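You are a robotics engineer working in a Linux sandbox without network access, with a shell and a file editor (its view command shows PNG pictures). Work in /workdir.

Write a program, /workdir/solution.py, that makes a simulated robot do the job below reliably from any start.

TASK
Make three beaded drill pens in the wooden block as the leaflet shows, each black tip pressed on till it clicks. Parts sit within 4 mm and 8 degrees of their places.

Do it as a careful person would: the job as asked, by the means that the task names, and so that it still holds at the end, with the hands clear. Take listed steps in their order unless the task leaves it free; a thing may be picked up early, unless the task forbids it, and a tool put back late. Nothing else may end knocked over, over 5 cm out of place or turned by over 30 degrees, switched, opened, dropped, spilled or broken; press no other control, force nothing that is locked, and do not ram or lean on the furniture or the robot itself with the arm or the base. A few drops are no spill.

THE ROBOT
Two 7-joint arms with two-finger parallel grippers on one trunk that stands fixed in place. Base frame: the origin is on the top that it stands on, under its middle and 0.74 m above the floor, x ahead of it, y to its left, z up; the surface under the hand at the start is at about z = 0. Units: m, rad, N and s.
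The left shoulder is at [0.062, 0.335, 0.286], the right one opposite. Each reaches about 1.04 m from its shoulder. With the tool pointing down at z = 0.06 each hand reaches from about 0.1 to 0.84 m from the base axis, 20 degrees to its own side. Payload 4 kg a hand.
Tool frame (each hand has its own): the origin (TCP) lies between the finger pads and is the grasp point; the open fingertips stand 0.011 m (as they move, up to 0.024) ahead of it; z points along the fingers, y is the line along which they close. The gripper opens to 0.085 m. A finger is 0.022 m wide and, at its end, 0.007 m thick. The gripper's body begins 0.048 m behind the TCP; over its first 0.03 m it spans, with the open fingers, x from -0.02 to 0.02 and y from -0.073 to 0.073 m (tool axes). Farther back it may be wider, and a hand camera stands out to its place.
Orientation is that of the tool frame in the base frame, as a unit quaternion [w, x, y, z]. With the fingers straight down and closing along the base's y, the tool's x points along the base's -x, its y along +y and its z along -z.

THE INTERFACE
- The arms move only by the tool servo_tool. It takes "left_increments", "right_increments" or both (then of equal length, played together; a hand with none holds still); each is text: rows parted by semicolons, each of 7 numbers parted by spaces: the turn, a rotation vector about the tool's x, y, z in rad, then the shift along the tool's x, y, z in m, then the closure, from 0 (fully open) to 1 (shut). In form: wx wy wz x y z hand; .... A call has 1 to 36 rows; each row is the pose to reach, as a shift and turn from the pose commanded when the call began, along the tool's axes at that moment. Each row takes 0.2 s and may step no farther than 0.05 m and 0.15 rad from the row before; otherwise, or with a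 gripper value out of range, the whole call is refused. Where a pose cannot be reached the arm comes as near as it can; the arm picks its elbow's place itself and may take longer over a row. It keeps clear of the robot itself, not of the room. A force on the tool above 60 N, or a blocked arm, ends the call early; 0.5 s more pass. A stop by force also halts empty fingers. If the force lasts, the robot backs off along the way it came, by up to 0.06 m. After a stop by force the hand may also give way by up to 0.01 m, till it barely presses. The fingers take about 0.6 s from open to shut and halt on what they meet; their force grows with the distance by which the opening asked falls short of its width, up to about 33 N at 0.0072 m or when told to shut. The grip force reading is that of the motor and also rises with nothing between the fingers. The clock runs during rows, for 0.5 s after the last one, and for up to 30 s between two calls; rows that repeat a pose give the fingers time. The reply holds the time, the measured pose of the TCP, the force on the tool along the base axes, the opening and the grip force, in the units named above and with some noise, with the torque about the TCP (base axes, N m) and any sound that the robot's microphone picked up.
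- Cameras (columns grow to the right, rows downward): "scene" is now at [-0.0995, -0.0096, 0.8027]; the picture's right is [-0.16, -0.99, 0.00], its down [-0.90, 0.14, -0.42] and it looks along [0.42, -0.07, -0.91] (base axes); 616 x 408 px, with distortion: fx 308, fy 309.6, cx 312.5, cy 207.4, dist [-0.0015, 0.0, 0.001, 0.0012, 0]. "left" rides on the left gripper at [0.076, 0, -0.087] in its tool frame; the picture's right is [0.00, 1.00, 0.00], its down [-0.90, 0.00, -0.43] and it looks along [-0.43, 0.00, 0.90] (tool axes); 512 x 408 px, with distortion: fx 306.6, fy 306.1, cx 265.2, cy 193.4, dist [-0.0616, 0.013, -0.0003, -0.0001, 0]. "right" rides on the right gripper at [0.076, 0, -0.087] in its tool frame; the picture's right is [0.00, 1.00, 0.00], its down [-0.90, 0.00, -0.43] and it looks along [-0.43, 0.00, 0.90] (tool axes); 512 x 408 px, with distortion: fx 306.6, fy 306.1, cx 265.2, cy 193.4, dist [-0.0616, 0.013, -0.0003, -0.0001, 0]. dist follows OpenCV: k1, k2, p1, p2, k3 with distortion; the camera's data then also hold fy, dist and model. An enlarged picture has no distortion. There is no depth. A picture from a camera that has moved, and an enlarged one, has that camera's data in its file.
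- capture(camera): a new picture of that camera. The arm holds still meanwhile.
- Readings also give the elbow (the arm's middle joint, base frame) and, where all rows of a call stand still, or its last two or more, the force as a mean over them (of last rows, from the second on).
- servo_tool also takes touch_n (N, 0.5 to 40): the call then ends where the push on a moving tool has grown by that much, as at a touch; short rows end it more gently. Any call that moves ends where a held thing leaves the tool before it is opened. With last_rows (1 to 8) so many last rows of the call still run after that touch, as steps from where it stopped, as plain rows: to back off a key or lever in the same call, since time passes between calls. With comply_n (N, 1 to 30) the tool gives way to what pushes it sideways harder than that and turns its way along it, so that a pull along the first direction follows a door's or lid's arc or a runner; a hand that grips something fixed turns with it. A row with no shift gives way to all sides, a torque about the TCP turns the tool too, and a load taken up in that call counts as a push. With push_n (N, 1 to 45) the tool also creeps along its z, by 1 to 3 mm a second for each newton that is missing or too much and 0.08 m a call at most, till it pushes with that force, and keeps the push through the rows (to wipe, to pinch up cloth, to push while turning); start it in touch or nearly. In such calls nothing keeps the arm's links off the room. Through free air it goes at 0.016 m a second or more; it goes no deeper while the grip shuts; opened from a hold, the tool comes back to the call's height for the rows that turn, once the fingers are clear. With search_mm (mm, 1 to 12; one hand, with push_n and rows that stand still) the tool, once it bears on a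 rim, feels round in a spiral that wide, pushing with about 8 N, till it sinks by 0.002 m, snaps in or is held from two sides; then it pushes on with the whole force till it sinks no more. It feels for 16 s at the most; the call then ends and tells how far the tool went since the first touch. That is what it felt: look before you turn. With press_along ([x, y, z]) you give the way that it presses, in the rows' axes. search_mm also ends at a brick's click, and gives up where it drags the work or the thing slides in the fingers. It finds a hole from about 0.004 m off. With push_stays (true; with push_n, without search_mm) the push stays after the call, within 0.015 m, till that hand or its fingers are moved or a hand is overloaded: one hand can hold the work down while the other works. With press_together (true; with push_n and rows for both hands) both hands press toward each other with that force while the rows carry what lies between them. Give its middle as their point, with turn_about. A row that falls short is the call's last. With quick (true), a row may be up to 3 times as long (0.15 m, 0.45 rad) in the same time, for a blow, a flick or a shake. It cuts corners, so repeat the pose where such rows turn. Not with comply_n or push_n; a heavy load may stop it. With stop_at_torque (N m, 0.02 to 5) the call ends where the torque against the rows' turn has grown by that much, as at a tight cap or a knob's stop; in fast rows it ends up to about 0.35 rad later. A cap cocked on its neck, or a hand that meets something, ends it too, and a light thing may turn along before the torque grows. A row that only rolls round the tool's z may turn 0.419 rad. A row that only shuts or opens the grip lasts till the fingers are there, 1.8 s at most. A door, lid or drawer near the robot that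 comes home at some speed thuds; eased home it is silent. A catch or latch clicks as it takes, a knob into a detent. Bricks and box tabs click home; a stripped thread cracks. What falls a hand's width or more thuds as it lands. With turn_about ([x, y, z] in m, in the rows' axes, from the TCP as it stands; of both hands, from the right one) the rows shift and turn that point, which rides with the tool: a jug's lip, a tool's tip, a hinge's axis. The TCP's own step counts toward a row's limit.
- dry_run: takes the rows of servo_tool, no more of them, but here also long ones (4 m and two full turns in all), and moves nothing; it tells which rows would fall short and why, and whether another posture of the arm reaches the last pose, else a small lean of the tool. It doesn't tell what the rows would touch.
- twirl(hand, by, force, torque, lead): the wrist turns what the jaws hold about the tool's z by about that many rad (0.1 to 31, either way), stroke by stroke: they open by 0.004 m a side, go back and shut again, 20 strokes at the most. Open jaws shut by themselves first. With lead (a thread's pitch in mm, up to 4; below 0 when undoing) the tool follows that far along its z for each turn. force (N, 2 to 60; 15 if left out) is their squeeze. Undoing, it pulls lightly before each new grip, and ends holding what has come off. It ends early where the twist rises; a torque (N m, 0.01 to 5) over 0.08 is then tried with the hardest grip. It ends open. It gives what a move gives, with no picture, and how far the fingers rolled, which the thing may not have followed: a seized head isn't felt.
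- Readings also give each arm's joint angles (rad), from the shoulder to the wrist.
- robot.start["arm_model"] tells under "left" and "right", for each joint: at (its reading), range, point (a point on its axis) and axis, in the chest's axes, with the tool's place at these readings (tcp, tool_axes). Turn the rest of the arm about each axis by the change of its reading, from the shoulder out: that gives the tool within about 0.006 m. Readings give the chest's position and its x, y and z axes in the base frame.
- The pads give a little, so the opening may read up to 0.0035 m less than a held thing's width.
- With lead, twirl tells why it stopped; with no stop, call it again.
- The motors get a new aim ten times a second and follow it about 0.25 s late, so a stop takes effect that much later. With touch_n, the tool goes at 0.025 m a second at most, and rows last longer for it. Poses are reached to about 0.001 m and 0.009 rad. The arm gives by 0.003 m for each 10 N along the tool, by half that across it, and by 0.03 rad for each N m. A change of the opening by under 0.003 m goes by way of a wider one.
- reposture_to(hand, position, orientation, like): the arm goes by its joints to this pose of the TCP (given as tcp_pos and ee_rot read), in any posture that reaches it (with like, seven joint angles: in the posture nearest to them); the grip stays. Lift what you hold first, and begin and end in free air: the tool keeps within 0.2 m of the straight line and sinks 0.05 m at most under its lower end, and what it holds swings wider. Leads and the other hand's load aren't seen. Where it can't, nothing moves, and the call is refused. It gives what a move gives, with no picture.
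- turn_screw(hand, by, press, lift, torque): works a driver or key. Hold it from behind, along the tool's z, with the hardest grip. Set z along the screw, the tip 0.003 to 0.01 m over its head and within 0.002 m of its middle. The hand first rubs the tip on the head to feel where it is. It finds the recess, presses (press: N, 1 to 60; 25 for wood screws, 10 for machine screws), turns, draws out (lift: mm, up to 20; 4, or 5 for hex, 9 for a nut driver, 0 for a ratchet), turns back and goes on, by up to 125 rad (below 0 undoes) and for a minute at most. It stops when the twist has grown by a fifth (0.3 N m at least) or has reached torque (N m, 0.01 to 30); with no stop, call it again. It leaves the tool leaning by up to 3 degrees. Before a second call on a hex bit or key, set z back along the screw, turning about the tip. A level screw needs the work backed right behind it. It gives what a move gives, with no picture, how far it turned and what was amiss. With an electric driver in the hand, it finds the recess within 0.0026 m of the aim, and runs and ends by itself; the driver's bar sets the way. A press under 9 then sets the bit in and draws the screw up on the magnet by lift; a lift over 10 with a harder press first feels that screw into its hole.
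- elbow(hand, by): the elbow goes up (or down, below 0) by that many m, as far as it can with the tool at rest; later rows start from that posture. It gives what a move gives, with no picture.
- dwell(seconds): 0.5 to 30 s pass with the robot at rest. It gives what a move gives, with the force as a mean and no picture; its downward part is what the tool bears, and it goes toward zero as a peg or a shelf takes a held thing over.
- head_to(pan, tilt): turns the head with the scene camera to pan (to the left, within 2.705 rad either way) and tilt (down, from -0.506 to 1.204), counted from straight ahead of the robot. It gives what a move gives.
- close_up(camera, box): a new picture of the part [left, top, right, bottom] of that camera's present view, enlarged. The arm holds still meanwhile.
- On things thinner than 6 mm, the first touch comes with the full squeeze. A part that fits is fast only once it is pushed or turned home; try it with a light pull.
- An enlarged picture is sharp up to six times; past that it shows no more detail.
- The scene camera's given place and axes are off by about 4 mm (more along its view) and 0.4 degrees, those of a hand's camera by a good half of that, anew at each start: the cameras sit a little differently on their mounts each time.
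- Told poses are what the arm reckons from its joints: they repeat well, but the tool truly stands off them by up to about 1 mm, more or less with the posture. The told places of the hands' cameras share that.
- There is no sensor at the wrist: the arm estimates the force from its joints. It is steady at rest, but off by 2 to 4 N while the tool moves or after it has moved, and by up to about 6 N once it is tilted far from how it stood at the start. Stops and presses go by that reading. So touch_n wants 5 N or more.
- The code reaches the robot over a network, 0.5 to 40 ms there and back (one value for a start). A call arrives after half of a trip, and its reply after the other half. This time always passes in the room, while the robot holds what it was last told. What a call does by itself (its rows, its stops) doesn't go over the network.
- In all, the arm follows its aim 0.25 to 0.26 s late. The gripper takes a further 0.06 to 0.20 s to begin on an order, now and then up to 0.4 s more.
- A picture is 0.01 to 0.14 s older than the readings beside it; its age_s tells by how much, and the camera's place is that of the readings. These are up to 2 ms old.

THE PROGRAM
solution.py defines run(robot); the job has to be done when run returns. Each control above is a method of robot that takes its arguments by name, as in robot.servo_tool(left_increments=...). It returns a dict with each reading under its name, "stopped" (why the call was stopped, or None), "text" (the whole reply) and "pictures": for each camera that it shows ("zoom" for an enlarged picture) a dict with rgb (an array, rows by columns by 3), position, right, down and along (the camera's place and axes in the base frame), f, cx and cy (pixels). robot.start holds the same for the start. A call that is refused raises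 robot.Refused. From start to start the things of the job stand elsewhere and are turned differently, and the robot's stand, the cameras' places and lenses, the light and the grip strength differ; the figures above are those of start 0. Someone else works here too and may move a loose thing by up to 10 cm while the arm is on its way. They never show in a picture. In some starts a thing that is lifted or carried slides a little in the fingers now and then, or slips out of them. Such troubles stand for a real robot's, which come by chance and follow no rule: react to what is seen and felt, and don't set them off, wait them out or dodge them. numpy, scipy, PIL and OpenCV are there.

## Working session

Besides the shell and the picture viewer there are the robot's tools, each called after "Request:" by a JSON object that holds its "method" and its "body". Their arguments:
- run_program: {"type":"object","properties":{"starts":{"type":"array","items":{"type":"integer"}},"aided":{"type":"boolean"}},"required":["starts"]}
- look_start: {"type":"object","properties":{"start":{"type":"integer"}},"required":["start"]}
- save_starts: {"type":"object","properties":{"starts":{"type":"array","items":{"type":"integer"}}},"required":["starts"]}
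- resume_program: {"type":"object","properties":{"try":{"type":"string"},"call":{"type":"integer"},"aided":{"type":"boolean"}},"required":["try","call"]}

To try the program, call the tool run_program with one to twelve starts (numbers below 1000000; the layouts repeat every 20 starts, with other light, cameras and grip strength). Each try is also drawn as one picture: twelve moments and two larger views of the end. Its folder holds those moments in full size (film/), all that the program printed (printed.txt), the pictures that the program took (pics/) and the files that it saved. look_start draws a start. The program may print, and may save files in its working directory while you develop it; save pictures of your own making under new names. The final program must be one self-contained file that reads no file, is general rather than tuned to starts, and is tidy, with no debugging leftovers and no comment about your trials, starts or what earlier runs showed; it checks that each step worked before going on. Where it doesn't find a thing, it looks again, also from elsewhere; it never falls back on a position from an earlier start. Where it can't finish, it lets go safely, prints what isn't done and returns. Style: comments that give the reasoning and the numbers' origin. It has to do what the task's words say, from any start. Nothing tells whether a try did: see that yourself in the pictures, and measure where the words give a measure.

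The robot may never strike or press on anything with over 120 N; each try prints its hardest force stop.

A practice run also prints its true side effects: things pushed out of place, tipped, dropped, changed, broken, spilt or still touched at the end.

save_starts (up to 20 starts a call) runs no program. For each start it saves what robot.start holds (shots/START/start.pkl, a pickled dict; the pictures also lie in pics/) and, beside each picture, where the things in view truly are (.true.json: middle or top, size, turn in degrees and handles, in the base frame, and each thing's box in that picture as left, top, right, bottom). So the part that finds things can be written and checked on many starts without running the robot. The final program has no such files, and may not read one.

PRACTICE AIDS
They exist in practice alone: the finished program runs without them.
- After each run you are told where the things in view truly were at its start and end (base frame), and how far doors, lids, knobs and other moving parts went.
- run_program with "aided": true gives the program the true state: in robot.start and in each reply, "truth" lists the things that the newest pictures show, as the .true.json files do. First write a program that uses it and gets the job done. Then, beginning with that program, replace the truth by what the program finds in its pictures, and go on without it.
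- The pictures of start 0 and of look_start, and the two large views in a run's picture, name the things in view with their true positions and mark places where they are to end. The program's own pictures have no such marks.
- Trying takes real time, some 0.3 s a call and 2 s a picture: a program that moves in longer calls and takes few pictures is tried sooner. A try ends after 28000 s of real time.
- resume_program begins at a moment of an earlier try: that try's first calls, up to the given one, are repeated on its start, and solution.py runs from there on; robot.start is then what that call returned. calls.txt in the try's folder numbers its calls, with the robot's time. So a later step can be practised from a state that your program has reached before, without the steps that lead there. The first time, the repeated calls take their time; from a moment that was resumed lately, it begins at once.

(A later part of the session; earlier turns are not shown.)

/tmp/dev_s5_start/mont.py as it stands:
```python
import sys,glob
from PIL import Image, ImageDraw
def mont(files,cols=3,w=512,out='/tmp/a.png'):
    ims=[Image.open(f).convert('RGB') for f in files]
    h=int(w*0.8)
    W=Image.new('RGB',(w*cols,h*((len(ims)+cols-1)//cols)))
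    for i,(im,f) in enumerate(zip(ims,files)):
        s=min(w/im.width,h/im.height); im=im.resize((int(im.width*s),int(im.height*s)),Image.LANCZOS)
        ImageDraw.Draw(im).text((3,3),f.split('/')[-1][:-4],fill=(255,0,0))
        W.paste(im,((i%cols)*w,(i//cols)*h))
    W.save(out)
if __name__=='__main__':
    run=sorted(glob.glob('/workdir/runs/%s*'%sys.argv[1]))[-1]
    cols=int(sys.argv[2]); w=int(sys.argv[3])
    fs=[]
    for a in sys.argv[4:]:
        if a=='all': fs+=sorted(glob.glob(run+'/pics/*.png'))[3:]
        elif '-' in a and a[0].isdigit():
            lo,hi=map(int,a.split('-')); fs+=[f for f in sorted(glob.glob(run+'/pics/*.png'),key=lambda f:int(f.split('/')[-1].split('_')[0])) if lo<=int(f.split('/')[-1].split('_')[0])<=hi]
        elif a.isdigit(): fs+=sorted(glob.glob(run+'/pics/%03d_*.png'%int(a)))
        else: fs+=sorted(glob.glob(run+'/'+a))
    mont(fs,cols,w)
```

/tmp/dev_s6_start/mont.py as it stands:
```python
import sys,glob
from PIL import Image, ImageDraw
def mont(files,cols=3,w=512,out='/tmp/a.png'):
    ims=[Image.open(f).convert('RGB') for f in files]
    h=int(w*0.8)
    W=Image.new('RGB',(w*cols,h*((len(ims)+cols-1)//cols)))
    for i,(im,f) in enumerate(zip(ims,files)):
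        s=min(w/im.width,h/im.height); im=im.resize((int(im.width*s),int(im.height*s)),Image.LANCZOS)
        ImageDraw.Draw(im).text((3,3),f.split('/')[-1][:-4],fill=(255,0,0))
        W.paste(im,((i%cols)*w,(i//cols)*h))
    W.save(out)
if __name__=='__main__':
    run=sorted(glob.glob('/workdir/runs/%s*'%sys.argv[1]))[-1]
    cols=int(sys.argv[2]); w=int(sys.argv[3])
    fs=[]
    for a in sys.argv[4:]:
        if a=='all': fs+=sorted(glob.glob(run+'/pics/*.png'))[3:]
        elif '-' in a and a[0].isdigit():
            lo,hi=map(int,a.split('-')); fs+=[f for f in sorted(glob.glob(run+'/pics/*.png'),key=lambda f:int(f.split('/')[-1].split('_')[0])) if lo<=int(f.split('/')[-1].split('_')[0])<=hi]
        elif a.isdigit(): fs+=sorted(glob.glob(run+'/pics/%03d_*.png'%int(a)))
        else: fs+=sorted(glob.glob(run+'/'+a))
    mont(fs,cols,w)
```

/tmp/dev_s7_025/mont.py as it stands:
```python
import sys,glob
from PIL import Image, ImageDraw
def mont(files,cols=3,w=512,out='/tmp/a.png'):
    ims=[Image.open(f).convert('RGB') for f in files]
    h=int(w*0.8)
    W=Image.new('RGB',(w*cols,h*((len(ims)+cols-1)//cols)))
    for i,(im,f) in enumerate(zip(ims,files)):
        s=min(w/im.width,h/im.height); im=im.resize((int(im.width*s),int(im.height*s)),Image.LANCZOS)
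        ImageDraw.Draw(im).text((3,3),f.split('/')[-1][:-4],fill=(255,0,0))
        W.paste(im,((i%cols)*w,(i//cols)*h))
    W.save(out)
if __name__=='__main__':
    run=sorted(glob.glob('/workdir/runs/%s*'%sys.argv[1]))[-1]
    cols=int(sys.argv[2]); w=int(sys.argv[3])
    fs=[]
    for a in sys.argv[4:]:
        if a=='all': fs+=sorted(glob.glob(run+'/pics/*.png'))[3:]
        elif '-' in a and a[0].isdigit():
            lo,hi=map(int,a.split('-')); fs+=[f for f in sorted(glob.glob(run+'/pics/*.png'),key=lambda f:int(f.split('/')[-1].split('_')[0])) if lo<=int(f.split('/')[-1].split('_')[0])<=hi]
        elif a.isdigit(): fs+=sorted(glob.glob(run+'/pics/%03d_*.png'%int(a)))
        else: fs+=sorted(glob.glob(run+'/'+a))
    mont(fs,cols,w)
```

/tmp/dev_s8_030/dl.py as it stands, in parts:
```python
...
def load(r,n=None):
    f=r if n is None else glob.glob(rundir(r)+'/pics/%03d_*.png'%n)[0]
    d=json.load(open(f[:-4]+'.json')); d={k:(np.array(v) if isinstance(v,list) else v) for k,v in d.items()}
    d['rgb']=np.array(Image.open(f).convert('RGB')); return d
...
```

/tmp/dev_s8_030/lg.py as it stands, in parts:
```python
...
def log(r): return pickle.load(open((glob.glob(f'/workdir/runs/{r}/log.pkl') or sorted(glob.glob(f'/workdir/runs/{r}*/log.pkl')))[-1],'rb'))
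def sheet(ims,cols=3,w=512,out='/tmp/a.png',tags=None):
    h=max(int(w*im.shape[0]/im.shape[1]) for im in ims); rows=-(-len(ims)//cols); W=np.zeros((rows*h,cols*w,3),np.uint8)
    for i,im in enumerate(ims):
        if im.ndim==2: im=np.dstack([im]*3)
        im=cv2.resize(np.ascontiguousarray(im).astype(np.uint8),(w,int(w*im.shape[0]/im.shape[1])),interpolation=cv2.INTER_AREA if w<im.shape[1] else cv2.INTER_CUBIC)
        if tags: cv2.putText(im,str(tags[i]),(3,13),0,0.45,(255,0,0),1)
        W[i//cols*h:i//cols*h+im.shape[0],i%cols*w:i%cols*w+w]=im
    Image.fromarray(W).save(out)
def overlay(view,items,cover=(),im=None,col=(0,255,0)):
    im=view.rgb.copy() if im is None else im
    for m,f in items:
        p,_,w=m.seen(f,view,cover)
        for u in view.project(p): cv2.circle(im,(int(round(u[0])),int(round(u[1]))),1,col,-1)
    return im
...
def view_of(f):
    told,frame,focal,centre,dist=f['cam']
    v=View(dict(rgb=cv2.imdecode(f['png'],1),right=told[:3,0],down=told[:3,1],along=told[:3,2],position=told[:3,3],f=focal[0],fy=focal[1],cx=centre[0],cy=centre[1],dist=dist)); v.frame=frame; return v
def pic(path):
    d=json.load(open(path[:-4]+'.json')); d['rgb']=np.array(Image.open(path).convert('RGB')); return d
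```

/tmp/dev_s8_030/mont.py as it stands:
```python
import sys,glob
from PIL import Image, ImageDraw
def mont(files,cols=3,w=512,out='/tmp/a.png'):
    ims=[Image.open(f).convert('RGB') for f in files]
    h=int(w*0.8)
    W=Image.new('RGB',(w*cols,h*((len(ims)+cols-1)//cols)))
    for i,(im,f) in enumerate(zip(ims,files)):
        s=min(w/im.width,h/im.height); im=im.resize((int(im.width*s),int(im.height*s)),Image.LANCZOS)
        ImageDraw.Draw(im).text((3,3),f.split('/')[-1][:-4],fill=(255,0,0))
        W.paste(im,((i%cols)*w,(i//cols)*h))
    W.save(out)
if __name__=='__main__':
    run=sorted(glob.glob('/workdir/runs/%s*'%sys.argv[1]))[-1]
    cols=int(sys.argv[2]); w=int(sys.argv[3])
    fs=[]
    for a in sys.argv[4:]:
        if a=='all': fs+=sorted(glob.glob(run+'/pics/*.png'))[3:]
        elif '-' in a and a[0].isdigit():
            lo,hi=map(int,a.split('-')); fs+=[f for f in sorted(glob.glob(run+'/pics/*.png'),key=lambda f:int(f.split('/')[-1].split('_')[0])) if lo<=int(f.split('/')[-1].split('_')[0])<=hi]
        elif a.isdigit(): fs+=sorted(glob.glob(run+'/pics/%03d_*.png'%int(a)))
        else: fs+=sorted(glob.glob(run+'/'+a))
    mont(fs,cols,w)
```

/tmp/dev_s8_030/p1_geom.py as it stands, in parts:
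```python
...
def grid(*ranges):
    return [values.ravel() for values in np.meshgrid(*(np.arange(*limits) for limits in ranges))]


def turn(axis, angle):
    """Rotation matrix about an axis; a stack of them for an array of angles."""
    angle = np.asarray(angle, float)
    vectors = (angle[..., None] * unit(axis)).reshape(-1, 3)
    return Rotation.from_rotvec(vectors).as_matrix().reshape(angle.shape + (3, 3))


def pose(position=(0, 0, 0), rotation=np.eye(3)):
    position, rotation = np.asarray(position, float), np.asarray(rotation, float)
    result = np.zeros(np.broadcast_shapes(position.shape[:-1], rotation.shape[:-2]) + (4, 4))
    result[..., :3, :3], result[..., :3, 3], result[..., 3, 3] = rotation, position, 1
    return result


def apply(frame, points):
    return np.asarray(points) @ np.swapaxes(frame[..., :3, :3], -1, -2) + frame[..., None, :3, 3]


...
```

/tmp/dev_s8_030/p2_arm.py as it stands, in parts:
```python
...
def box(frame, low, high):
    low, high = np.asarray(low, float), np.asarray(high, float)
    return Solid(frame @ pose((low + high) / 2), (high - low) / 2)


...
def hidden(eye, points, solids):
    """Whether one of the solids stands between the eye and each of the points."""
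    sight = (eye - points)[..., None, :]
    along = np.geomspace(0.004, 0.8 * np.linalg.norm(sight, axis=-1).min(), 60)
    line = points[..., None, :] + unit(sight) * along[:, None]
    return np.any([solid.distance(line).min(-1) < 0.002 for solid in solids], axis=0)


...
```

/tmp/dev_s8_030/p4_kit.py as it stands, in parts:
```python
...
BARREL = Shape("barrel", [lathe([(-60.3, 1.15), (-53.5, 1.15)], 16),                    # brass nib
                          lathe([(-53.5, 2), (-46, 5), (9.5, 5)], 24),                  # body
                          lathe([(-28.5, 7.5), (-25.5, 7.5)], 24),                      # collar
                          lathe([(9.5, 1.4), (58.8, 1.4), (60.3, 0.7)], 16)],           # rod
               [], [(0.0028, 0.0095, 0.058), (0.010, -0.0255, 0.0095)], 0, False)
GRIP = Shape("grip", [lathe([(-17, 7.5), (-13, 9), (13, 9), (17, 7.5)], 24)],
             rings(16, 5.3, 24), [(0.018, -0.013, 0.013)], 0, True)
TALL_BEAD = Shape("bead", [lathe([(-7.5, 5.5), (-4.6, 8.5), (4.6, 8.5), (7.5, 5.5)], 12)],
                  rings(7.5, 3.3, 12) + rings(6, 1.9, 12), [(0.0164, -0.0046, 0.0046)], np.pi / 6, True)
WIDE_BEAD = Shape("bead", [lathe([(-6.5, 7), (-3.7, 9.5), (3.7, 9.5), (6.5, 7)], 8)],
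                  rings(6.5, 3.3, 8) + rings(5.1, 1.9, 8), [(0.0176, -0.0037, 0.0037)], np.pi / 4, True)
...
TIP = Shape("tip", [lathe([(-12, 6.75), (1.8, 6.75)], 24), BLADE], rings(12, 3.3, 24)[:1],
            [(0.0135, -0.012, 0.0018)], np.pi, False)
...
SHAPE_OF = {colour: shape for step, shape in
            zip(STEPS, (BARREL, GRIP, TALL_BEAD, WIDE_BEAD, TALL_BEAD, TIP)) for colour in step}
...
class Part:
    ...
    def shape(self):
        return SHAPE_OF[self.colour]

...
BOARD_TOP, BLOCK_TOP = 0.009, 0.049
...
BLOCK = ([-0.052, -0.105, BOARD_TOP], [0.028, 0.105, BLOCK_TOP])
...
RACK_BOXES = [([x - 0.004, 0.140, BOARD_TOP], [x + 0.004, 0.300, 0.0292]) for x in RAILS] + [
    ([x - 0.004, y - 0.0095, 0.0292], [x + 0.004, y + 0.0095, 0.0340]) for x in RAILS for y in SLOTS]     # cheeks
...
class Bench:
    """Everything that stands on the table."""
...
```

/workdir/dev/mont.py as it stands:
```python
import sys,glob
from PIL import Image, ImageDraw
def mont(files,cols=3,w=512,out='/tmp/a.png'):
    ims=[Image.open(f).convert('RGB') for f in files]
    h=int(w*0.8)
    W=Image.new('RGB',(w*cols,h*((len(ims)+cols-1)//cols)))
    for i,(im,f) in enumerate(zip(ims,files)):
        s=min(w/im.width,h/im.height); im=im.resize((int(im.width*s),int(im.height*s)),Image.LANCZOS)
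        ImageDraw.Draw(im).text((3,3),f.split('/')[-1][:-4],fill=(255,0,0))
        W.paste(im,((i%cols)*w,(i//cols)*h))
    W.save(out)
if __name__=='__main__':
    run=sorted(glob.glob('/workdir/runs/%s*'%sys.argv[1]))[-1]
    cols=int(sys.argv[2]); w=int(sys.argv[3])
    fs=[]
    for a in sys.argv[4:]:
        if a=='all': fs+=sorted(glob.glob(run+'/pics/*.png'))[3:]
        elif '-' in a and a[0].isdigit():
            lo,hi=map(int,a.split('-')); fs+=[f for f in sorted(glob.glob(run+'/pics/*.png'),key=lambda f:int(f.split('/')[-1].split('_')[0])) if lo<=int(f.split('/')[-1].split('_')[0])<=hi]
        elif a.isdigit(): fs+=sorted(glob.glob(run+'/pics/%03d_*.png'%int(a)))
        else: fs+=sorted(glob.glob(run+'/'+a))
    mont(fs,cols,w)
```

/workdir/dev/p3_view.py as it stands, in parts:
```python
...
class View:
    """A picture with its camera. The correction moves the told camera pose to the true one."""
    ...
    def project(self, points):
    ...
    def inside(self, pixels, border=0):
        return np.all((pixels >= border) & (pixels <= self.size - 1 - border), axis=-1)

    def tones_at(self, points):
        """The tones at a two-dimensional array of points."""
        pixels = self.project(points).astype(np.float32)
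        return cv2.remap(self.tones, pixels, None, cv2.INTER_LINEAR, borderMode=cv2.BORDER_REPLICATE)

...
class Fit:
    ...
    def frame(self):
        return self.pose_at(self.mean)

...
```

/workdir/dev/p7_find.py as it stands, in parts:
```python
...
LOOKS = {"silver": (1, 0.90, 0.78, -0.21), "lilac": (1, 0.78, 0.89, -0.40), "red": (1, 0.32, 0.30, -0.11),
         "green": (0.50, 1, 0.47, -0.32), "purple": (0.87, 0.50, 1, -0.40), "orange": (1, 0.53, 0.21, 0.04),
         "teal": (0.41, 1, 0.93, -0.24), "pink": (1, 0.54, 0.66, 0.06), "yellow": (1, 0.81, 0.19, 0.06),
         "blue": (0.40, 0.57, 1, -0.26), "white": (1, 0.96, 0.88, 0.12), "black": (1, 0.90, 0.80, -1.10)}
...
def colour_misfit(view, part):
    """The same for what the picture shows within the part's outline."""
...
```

```bash
cd /workdir; cat > /tmp/u1.py <<'E'
exec(open('/workdir/dev/lg.py').read())
import os
for d in sorted(glob.glob('runs/03[01]_*')+glob.glob('runs/02[5-9]_*')):
    if not os.path.exists(d+'/fits.pkl'): continue
    F=pickle.load(open(d+'/fits.pkl','rb'))
    out=[]
    for f in F:
        if f['who']=='inspect' and f['shape']=='barrel' and f['score']>0.3 and abs(f['frame'][2,3]-0.034)<0.003 and len(out)<4:
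            v=view_of(f); p=Part('silver',f['frame'])
            corners = max(p.shape.pieces, key=len) * 0.85
            outline = cv2.convexHull(np.rint(v.project(apply(p.frame, corners))).astype(np.int32))
            within = cv2.fillConvexPoly(np.zeros(v.size[::-1], np.uint8), outline, 1) > 0
            m=np.median(v.tones[within],0)
            around = p.position + 0.02 * turn(v.frame[:3, 2], np.arange(0, 6.2, 0.2)) @ v.frame[:3, 0]
            fl = np.median(v.tones_at(around[None])[0], axis=0)
            out.append('%s %.2f m%.1f %s fl%s'%(f['hand'][0],f['score'],colour_misfit(v,p),np.exp(m-m.max()).round(2),np.exp(fl-fl.max()).round(2)))
    print(d[5:],' | '.join(out[:3]))
E
OMP_NUM_THREADS=1 timeout 500 python /tmp/u1.py
```

```text
025_start30 
025_start31 r 0.36 m0.9 [1.   0.92 0.85] fl[1.   0.87 0.69] | r 0.39 m0.8 [1.   0.9  0.81] fl[1.   0.86 0.65] | r 0.54 m0.6 [1.   0.91 0.83] fl[1.   0.88 0.65]
025_start34 r 0.37 m0.8 [1.   0.87 0.77] fl[1.   0.83 0.62] | r 0.48 m1.4 [1.   0.86 0.73] fl[1.   0.8  0.58] | r 0.52 m0.7 [1.   0.87 0.76] fl[1.   0.83 0.58]
025_start36 r 0.46 m0.5 [1.   0.9  0.82] fl[1.   0.86 0.67] | r 0.32 m0.5 [1.   0.9  0.79] fl[1.   0.86 0.66] | r 0.45 m0.7 [1.   0.89 0.78] fl[1.   0.85 0.66]
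025_start37 
025_start42 r 0.56 m1.0 [1.   0.93 0.86] fl[1.   0.87 0.67] | r 0.33 m0.8 [1.   0.93 0.85] fl[1.   0.86 0.66] | r 0.53 m2.0 [1.   0.93 0.84] fl[1.   0.84 0.65]
025_start43 r 0.47 m0.8 [1.   0.92 0.83] fl[1.   0.84 0.64] | r 0.31 m0.3 [1.   0.91 0.8 ] fl[1.   0.87 0.66] | r 0.47 m0.7 [1.   0.9  0.79] fl[1.   0.84 0.64]
025_start44 r 0.43 m0.8 [1.   0.92 0.77] fl[1.   0.86 0.61] | r 0.47 m0.8 [1.   0.92 0.77] fl[1.   0.85 0.62] | r 0.34 m0.4 [1.   0.92 0.77] fl[1.   0.86 0.63]
025_start46 r 0.56 m1.7 [1.   0.81 0.69] fl[1.   0.8  0.59] | r 0.35 m1.5 [1.   0.82 0.7 ] fl[1.   0.78 0.57] | r 0.53 m2.2 [1.   0.83 0.69] fl[1.   0.76 0.52]
025_start53 r 0.43 m1.4 [1.   0.87 0.77] fl[1.   0.85 0.63] | r 0.31 m0.3 [1.   0.88 0.77] fl[1.   0.81 0.6 ] | r 0.49 m0.8 [1.   0.87 0.76] fl[1.   0.83 0.62]
025_start55 r 0.62 m0.5 [1.   0.89 0.81] fl[1.   0.84 0.63] | r 0.37 m0.4 [1.   0.89 0.8 ] fl[1.   0.84 0.64] | r 0.56 m2.2 [1.   0.92 0.82] fl[1.   0.9  0.81]
025_start58 r 0.46 m1.2 [1.   0.95 0.84] fl[1.   0.88 0.63] | r 0.33 m1.0 [1.   0.95 0.83] fl[1.   0.94 0.69] | r 0.57 m0.8 [1.   0.94 0.82] fl[1.   0.89 0.65]
030_start39 r 0.48 m0.4 [1.   0.89 0.79] fl[1.   0.83 0.63] | r 0.49 m1.1 [1.   0.88 0.78] fl[1.   0.83 0.61] | r 0.36 m0.5 [1.   0.88 0.76] fl[1.   0.83 0.61]
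030_start49 r 0.45 m0.5 [1.   0.9  0.78] fl[1.   0.83 0.61] | r 0.32 m0.3 [1.   0.9  0.77] fl[1.   0.88 0.65] | r 0.49 m0.9 [1.   0.87 0.74] fl[1.   0.82 0.61]
030_start50 r 0.42 m0.5 [1.   0.87 0.74] fl[1.   0.82 0.61] | r 0.40 m1.2 [1.   0.86 0.71] fl[1.   0.82 0.6 ] | r 0.42 m1.0 [1.   0.86 0.73] fl[1.   0.81 0.58]
030_start57 r 0.35 m0.5 [1.   0.9  0.78] fl[1.   0.84 0.6 ] | r 0.36 m0.6 [1.   0.88 0.76] fl[1.   0.84 0.6 ] | r 0.44 m1.2 [1.   0.89 0.74] fl[1.   0.86 0.61]
030_start63 r 0.44 m0.5 [1.   0.91 0.78] fl[1.   0.85 0.62] | r 0.34 m0.3 [1.   0.91 0.75] fl[1.   0.87 0.63] | r 0.46 m0.8 [1.   0.9  0.74] fl[1.   0.84 0.61]
030_start78 r 0.45 m0.7 [1.   0.92 0.82] fl[1.   0.86 0.63] | r 0.33 m0.5 [1.   0.92 0.81] fl[1.   0.88 0.68] | r 0.58 m0.3 [1.   0.89 0.8 ] fl[1.   0.83 0.63]
031_start41 r 0.38 m1.0 [1.   0.91 0.78] fl[1.   0.84 0.58] | r 0.40 m1.0 [1.   0.91 0.78] fl[1.   0.84 0.59] | r 0.31 m0.7 [1.   0.89 0.72] fl[1.   0.84 0.58]
031_start47 r 0.42 m1.5 [1.   0.97 0.87] fl[1.   0.89 0.69] | r 0.40 m1.4 [1.   0.95 0.86] fl[1.   0.9  0.68] | r 0.42 m1.4 [1.   0.95 0.86] fl[1.  0.9 0.7]
031_start48 r 0.42 m0.7 [1.   0.91 0.85] fl[1.   0.88 0.68] | r 0.40 m0.6 [1.   0.9  0.81] fl[1.   0.86 0.66] | r 0.51 m1.1 [1.   0.91 0.79] fl[1.  0.8 0.6]
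031_start51 r 0.38 m2.3 [0.99 1.   0.95] fl[1.   0.96 0.79] | r 0.39 m2.3 [1.   1.   0.96] fl[1.   0.96 0.77] | r 0.35 m1.9 [1.   0.98 0.9 ] fl[1.   0.96 0.75]
031_start56 r 0.40 m0.5 [1.   0.89 0.75] fl[1.   0.84 0.6 ] | r 0.39 m1.1 [1.   0.86 0.72] fl[1.   0.82 0.56] | r 0.45 m1.1 [1.   0.88 0.72] fl[1.   0.82 0.56]
031_start59 r 0.49 m2.3 [1.   0.87 0.75] fl[1.   0.79 0.54] | r 0.51 m1.4 [1.   0.87 0.76] fl[1.   0.78 0.57] | r 0.35 m0.7 [1.   0.86 0.75] fl[1.   0.78 0.54]
031_start72 r 0.48 m0.6 [1.   0.89 0.78] fl[1.   0.82 0.6 ] | r 0.35 m0.5 [1.   0.88 0.75] fl[1.   0.85 0.64] | r 0.59 m0.6 [1.   0.87 0.75] fl[1.   0.83 0.62]
031_start82 r 0.57 m0.9 [1.   0.93 0.86] fl[1.   0.85 0.67] | r 0.32 m0.5 [1.   0.92 0.82] fl[1.   0.85 0.66] | r 0.56 m2.4 [1.   0.92 0.84] fl[1.   0.87 0.63]
031_start84 r 0.47 m1.3 [1.   0.96 0.85] fl[1.   0.89 0.71] | r 0.32 m1.1 [1.   0.94 0.84] fl[1.   0.9  0.74] | r 0.35 m1.0 [1.   0.94 0.85] fl[1.   0.95 0.77]
031_start86 r 0.55 m1.5 [1.   0.96 0.9 ] fl[1.   0.9  0.71] | r 0.32 m1.2 [1.   0.96 0.86] fl[1.   0.89 0.69] | r 0.58 m2.4 [1.   0.94 0.87] fl[1.   0.9  0.67]
031_start93 r 0.45 m1.6 [1.   0.93 0.85] fl[1.   0.89 0.66] | r 0.31 m1.2 [1.   0.96 0.86] fl[1.   0.89 0.71] | r 0.57 m1.0 [1.   0.93 0.86] fl[1.   0.87 0.69]
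031_start95 r 0.56 m0.5 [1.   0.9  0.82] fl[1.   0.83 0.63] | r 0.33 m0.3 [1.   0.89 0.79] fl[1.   0.84 0.63] | r 0.56 m2.2 [1.   0.91 0.83] fl[1.   0.89 0.69]
```

```bash
cd /workdir; python dev/mont.py 031_start51 3 500 'f005*' 'f006*' 'f008*' 'f026*' 'f031*' 'f049*'
```

```text
(no output)
```

View /tmp/a.png

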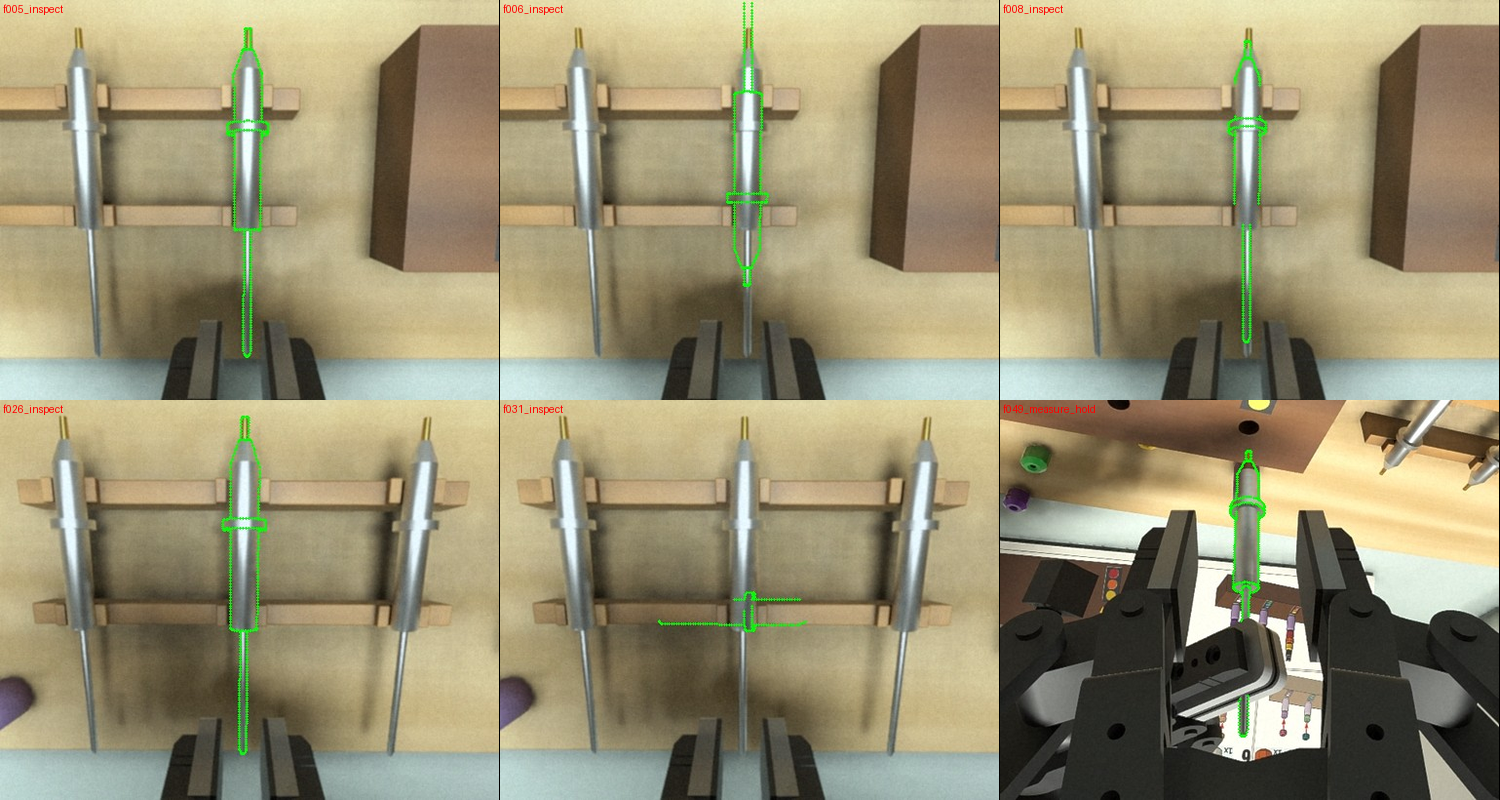

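```bash
cd /workdir; cat > /tmp/u2.py <<'E'
exec(open('/workdir/dev/lg.py').read())
import os
ims=[]
R={}
for d in sorted(glob.glob('runs/03[01]_*')+glob.glob('runs/02[5-9]_*')):
    if not os.path.exists(d+'/fits.pkl'): continue
    F=pickle.load(open(d+'/fits.pkl','rb'))
    if len(F)<5: continue
    b=[f for f in F if f['who']=='measure_bench']
    if not b: continue
    frame=b[-1]['frame']; bench=Bench(frame,frame,frame@pose([0.3,0,0]))
    x,y=grid((-0.09,0.155,0.015),(-0.39,0.395,0.015)); pts=apply(frame,np.column_stack([x,y,0*x+BOARD_TOP+0.003]))
    out=[]; R[d]={}
    for cam in ('scene','left','right'):
        p=sorted(glob.glob(d+'/pics/000_%s.png'%cam))
        if not p: out.append('none'); continue
        v=View(pic(p[0]))
        keep=v.inside(v.project(pts),5)&~hidden(v.position,pts,[box(frame,*BLOCK)]+[box(frame,*c) for c in RACK_BOXES])
        t=v.tones_at(pts[keep][None])[0]
        c=np.median(t-t[:,:1],0); R[d][cam]=c
        sat=(v.rgb[tuple(np.rint(v.project(pts[keep])).astype(int).T[::-1])][:,0]>=253).mean()
        out.append('%s n%d %s R%.0f sat%.2f'%(cam[0],keep.sum(),np.exp(c)[1:].round(2),np.exp(np.median(t[:,0]))-12,sat))
    print(d[5:],' | '.join(out))
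pickle.dump(R,open('/tmp/casts.pkl','wb'))
E
OMP_NUM_THREADS=1 timeout 500 python /tmp/u2.py; python dev/mont.py 031_start51 3 500 'pics/000_*.png'
```

```text
025_start31 s n774 [0.87 0.65] R182 sat0.00 | l n405 [0.83 0.59] R186 sat0.00 | r n372 [0.85 0.63] R181 sat0.00
025_start34 s n774 [0.83 0.6 ] R182 sat0.00 | l n478 [0.83 0.61] R178 sat0.00 | r n283 [0.81 0.59] R166 sat0.00
025_start36 s n774 [0.84 0.63] R175 sat0.00 | l n353 [0.88 0.68] R171 sat0.00 | r n212 [0.84 0.62] R195 sat0.00
025_start42 s n774 [0.86 0.63] R198 sat0.01 | l n173 [0.88 0.67] R199 sat0.00 | r n182 [0.86 0.65] R175 sat0.00
025_start43 s n774 [0.84 0.61] R184 sat0.00 | l n151 [0.83 0.6 ] R211 sat0.01 | r n292 [0.85 0.62] R197 sat0.00
025_start44 s n774 [0.81 0.54] R200 sat0.01 | l n623 [0.82 0.57] R171 sat0.00 | r n145 [0.84 0.58] R190 sat0.01
025_start46 s n774 [0.81 0.58] R225 sat0.05 | l n241 [0.82 0.58] R249 sat0.45 | r n188 [0.79 0.56] R220 sat0.00
025_start53 s n774 [0.9  0.67] R240 sat0.29 | l n387 [0.81 0.56] R181 sat0.00 | r n342 [0.82 0.59] R223 sat0.04
025_start55 s n774 [0.84 0.63] R185 sat0.00 | l n382 [0.83 0.6 ] R162 sat0.00 | r n166 [0.83 0.61] R200 sat0.00
025_start58 s n774 [0.87 0.64] R190 sat0.00 | l n345 [0.84 0.59] R209 sat0.00 | r n205 [0.88 0.63] R196 sat0.00
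030_start39 s n774 [0.83 0.59] R193 sat0.00 | l n135 [0.83 0.6 ] R217 sat0.00 | r n533 [0.82 0.58] R188 sat0.00
030_start49 s n774 [0.78 0.53] R217 sat0.00 | l n436 [0.79 0.55] R200 sat0.00 | r n264 [0.82 0.59] R230 sat0.02
030_start50 s n774 [0.8  0.54] R218 sat0.02 | l n441 [0.83 0.58] R169 sat0.00 | r n161 [0.81 0.56] R182 sat0.00
030_start57 s n774 [0.79 0.52] R199 sat0.00 | l n433 [0.83 0.58] R183 sat0.00 | r n173 [0.83 0.58] R198 sat0.00
030_start63 s n774 [0.86 0.61] R214 sat0.01 | l n331 [0.85 0.6 ] R214 sat0.00 | r n156 [0.84 0.6 ] R225 sat0.02
030_start78 s n774 [0.85 0.61] R199 sat0.00 | l n328 [0.85 0.63] R226 sat0.04 | r n197 [0.85 0.62] R221 sat0.00
031_start41 s n774 [0.83 0.55] R176 sat0.00 | l n275 [0.81 0.54] R198 sat0.00 | r n20 [0.82 0.55] R156 sat0.00
031_start47 s n774 [0.87 0.64] R196 sat0.00 | l n365 [0.86 0.63] R171 sat0.00 | r n322 [0.88 0.65] R170 sat0.00
031_start48 s n774 [0.85 0.61] R202 sat0.00 | l n376 [0.85 0.64] R186 sat0.00 | r n209 [0.85 0.64] R228 sat0.04
031_start51 s n774 [0.83 0.6 ] R177 sat0.00 | l n377 [0.88 0.64] R162 sat0.00 | r n310 [0.93 0.7 ] R160 sat0.00
031_start56 s n774 [0.78 0.52] R204 sat0.00 | l n589 [0.86 0.6 ] R190 sat0.00 | r n219 [0.81 0.56] R242 sat0.24
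031_start59 s n774 [0.8  0.56] R214 sat0.02 | l n348 [0.81 0.58] R253 sat0.57 | r n335 [0.8  0.56] R218 sat0.00
031_start72 s n774 [0.82 0.59] R179 sat0.00 | l n360 [0.82 0.58] R179 sat0.00 | r n135 [0.82 0.58] R190 sat0.00
031_start82 s n774 [0.87 0.68] R213 sat0.00 | l n175 [0.84 0.64] R232 sat0.13 | r n188 [0.84 0.63] R209 sat0.00
031_start84 s n774 [0.88 0.65] R206 sat0.00 | l n337 [0.84 0.63] R208 sat0.00 | r n321 [0.89 0.68] R180 sat0.00
031_start86 s n774 [0.85 0.63] R189 sat0.00 | l n205 [0.83 0.6 ] R193 sat0.00 | r n186 [0.89 0.68] R188 sat0.00
031_start93 s n774 [0.87 0.67] R193 sat0.00 | l n400 [0.88 0.67] R162 sat0.00 | r n302 [0.87 0.66] R206 sat0.00
031_start95 s n774 [0.82 0.6 ] R182 sat0.00 | l n521 [0.84 0.62] R160 sat0.00 | r n197 [0.83 0.61] R192 sat0.00
```

View /tmp/a.png

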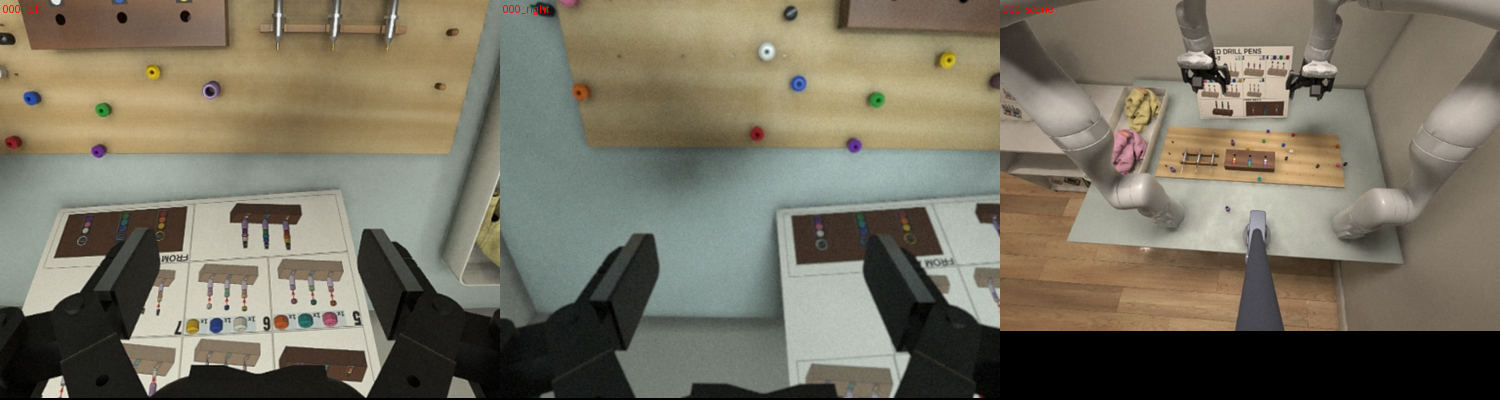

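```bash
cd /workdir; cat > /tmp/u3.py <<'E'
exec(open('/workdir/dev/lg.py').read())
R=pickle.load(open('/tmp/casts.pkl','rb'))
SH=dict(barrel=BARREL,grip=GRIP,tall=TALL_BEAD,wide=WIDE_BEAD,tip=TIP)
ref=np.log([1,0.84,0.605])
from collections import defaultdict
D=defaultdict(list)
for d in R:
    F=pickle.load(open(d+'/fits.pkl','rb'))
    for f in F:
        if f['who'] in('inspect','look_on_pen') and f['score']>0.42 and f['hand'] and f['shape'] in SH and not (f['who']=='look_on_pen' and f['shape']=='barrel'):
            v=view_of(f); cols=[c for c in LOOKS if SHAPE_OF[c] is SH[f['shape']]]
            a=[colour_misfit(v,Part(c,f['frame'])) for c in cols]
            g=np.exp(ref-R[d][f['hand']]); 
            v.tones=np.log(np.clip(v.rgb*g,0,255).astype(np.float32)+12)
            b=[colour_misfit(v,Part(c,f['frame'])) for c in cols]
            i=int(np.argmin(b)); 
            D[f['who'],cols[i]].append((a[i],b[i],sorted(a+[9])[1]-a[i],sorted(b+[9])[1]-b[i],f['score']))
for k in sorted(D):
    A=np.array(D[k]); print(k,len(A),'raw med/p95/max',np.percentile(A[:,0],[50,95,100]).round(1),'wb',np.percentile(A[:,1],[50,95,100]).round(1),'margin',A[:,2].min().round(1),A[:,3].min().round(1))
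E
OMP_NUM_THREADS=1 timeout 550 python /tmp/u3.py
```

```text
('inspect', 'black') 121 raw med/p95/max [0.8 1.5 1.7] wb [0.7 1.3 1.5] margin 7.3 7.5
('inspect', 'blue') 35 raw med/p95/max [1.  1.7 1.9] wb [1.  1.5 1.7] margin 2.1 2.7
('inspect', 'green') 28 raw med/p95/max [0.8 1.6 2.1] wb [0.8 1.4 1.7] margin 2.6 3.2
('inspect', 'lilac') 133 raw med/p95/max [1.3 2.3 2.8] wb [1.1 2.  2.8] margin 6.2 6.2
('inspect', 'orange') 33 raw med/p95/max [0.6 0.8 0.8] wb [0.6 0.7 0.8] margin 2.9 2.9
('inspect', 'pink') 25 raw med/p95/max [0.6 0.8 1.1] wb [0.6 0.8 0.8] margin 1.6 2.2
('inspect', 'purple') 34 raw med/p95/max [1.4 1.8 1.8] wb [1.4 1.8 1.9] margin 2.3 2.2
('inspect', 'red') 44 raw med/p95/max [0.7 1.4 1.5] wb [0.8 1.3 1.5] margin 4.7 4.6
('inspect', 'silver') 116 raw med/p95/max [1.2 3.4 nan] wb [0.7 3.  nan] margin nan nan
('inspect', 'teal') 28 raw med/p95/max [1.1 2.1 2.5] wb [1.1 2.3 2.4] margin 2.3 2.3
('inspect', 'white') 37 raw med/p95/max [1.6 2.8 2.8] wb [1.4 2.4 2.5] margin 0.0 0.7
('inspect', 'yellow') 32 raw med/p95/max [0.7 1.3 1.5] wb [0.7 0.9 2.2] margin 4.0 3.0
('look_on_pen', 'black') 75 raw med/p95/max [0.9 1.4 1.7] wb [0.8 1.4 1.8] margin 7.3 7.2
('look_on_pen', 'blue') 26 raw med/p95/max [1.  1.6 2. ] wb [1.  1.5 1.7] margin 2.5 3.1
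('look_on_pen', 'green') 27 raw med/p95/max [0.9 1.2 1.5] wb [0.9 1.2 1.2] margin 4.0 4.4
('look_on_pen', 'lilac') 80 raw med/p95/max [1.4 2.1 2.7] wb [1.4 1.9 2.1] margin 6.3 6.9
('look_on_pen', 'orange') 28 raw med/p95/max [0.7 1.3 1.6] wb [0.6 1.4 1.6] margin 2.4 2.4
('look_on_pen', 'pink') 25 raw med/p95/max [0.4 1.2 1.2] wb [0.5 1.1 1.2] margin 1.8 2.2
('look_on_pen', 'purple') 25 raw med/p95/max [1.2 1.9 1.9] wb [1.1 1.7 1.9] margin 2.6 2.7
('look_on_pen', 'red') 31 raw med/p95/max [0.7 1.  1.1] wb [0.7 1.  1.2] margin 5.5 5.4
('look_on_pen', 'teal') 26 raw med/p95/max [0.9 1.9 2.1] wb [0.8 1.9 2.1] margin 3.5 3.6
('look_on_pen', 'white') 24 raw med/p95/max [1.4 2.8 3.2] wb [1.2 2.8 3.2] margin 0.3 0.3
('look_on_pen', 'yellow') 28 raw med/p95/max [1.  1.4 1.5] wb [0.8 1.4 1.5] margin 4.3 4.8
numpy/lib/_function_base_impl.py:4671: RuntimeWarning: invalid value encountered in subtract
  diff_b_a = subtract(b, a)
```

```bash
cd /workdir; cat > /tmp/u4.py <<'E'
exec(open('/workdir/dev/lg.py').read())
R=pickle.load(open('/tmp/casts.pkl','rb'))
ref=np.log([1,0.84,0.605])
ims=[];tags=[]
for d in R:
    F=pickle.load(open(d+'/fits.pkl','rb'))
    for f in F:
        if f['who'] in('inspect','look_on_pen') and f['score']>0.3 and f['hand'] and f['shape']=='tall':
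            v=view_of(f); cols=[c for c in LOOKS if SHAPE_OF[c] is TALL_BEAD]
            g=np.exp(ref-R[d][f['hand']]); 
            v.tones=np.log(np.clip(v.rgb*g,0,255).astype(np.float32)+12)
            b=[colour_misfit(v,Part(c,f['frame'])) for c in cols]
            o=np.argsort(b)
            if cols[o[0]]=='white' or cols[o[1]]=='white' and b[o[1]]-b[o[0]]<1.5:
                p=Part('white',f['frame'])
                corners = max(p.shape.pieces, key=len) * 0.85
                outline = cv2.convexHull(np.rint(v.project(apply(p.frame, corners))).astype(np.int32))
                within = cv2.fillConvexPoly(np.zeros(v.size[::-1], np.uint8), outline, 1) > 0
                m=np.median(v.tones[within],0)
                around = p.position + 0.02 * turn(v.frame[:3, 2], np.arange(0, 6.2, 0.2)) @ v.frame[:3, 0]
                fl = np.median(v.tones_at(around[None])[0], axis=0)
                if b[o[0]]>1.9 or b[o[1]]-b[o[0]]<1.5:
                    print(d[5:],f['n'],f['who'],'%.2f'%f['score'],cols[o[0]],round(b[o[0]],1),cols[o[1]],round(b[o[1]],1),np.exp(m-m.max()).round(2),round(m.max()-fl.max(),2))
                    ims.append(overlay(v,[(TALL_BEAD.model,f['frame'])])); tags.append('%s %d'%(d[5:],f['n']))
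sheet(ims[:20],5,300,tags=tags)
E
OMP_NUM_THREADS=1 timeout 550 python /tmp/u4.py
```

```text
025_start42 73 inspect 0.34 white 2.4 yellow 3.4 [1.   0.93 0.8 ] -0.31
025_start42 74 inspect 0.62 white 2.4 yellow 3.3 [1.   0.93 0.79] -0.29
025_start42 75 inspect 0.35 white 2.4 yellow 3.4 [1.   0.94 0.8 ] -0.31
025_start42 77 inspect 0.36 white 2.3 yellow 3.5 [1.   0.94 0.8 ] -0.29
025_start42 78 inspect 0.31 white 2.4 yellow 3.4 [1.   0.93 0.79] -0.31
025_start42 79 inspect 0.35 white 2.4 yellow 3.4 [1.   0.93 0.79] -0.3
030_start49 98 look_on_pen 0.72 white 2.0 yellow 3.5 [1.   0.93 0.82] -0.26
030_start50 73 inspect 0.71 white 2.2 yellow 3.0 [1.   0.87 0.74] 0.03
030_start50 76 inspect 0.63 white 2.2 yellow 3.0 [1.   0.87 0.74] 0.04
030_start50 77 inspect 0.71 white 2.2 yellow 3.0 [1.   0.87 0.74] 0.03
030_start57 81 inspect 0.62 white 2.5 yellow 3.4 [1.   0.93 0.8 ] -0.33
030_start57 84 inspect 0.62 white 2.5 yellow 3.4 [1.   0.93 0.8 ] -0.33
030_start57 87 look_on_pen 0.58 white 2.4 yellow 3.3 [1.   0.93 0.77] -0.28
030_start63 84 inspect 0.69 white 1.9 yellow 3.5 [1.   0.94 0.81] 0.46
030_start63 87 inspect 0.37 white 2.0 yellow 3.4 [1.   0.93 0.8 ] 0.46
030_start63 90 look_on_pen 0.69 white 3.2 yellow 3.6 [1.   0.94 0.81] -0.5
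031_start41 76 inspect 0.71 white 1.8 yellow 3.0 [1.   0.9  0.75] 0.07
031_start41 77 inspect 0.33 white 1.9 yellow 3.0 [1.   0.9  0.74] 0.08
031_start41 78 inspect 0.36 white 1.9 yellow 3.0 [1.   0.9  0.74] 0.07
031_start41 79 inspect 0.65 white 1.8 yellow 3.0 [1.   0.9  0.75] 0.07
031_start41 80 inspect 0.72 white 1.8 yellow 3.0 [1.   0.9  0.75] 0.08
031_start41 83 look_on_pen 0.69 white 2.0 yellow 3.5 [1.   0.94 0.81] -0.25
031_start48 70 inspect 0.67 white 2.3 yellow 2.9 [1.   0.88 0.73] -0.02
031_start48 72 inspect 0.55 white 2.2 yellow 2.9 [1.   0.89 0.73] -0.02
031_start48 73 inspect 0.67 white 2.2 yellow 2.9 [1.   0.89 0.73] -0.03
031_start82 71 inspect 0.62 white 2.4 yellow 3.0 [1.   0.91 0.74] -0.19
031_start82 72 inspect 0.32 white 2.5 yellow 3.0 [1.   0.91 0.74] -0.21
031_start82 73 inspect 0.31 white 2.4 yellow 3.0 [1.   0.9  0.74] -0.19
031_start82 74 inspect 0.34 white 2.4 yellow 3.0 [1.   0.9  0.74] -0.19
031_start82 76 inspect 0.32 white 2.5 yellow 3.0 [1.   0.91 0.74] -0.22
031_start82 78 inspect 0.33 white 2.4 yellow 3.0 [1.   0.9  0.74] -0.19
031_start82 81 look_on_pen 0.60 white 1.8 yellow 3.0 [1.   0.91 0.75] 0.02
031_start84 74 inspect 0.76 white 2.0 yellow 3.1 [1.   0.9  0.76] -0.09
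031_start84 77 look_on_pen 0.73 white 2.9 yellow 3.5 [1.   0.94 0.81] -0.43
031_start95 91 look_on_pen 0.74 white 2.0 yellow 3.1 [1.   0.91 0.75] 0.35
```

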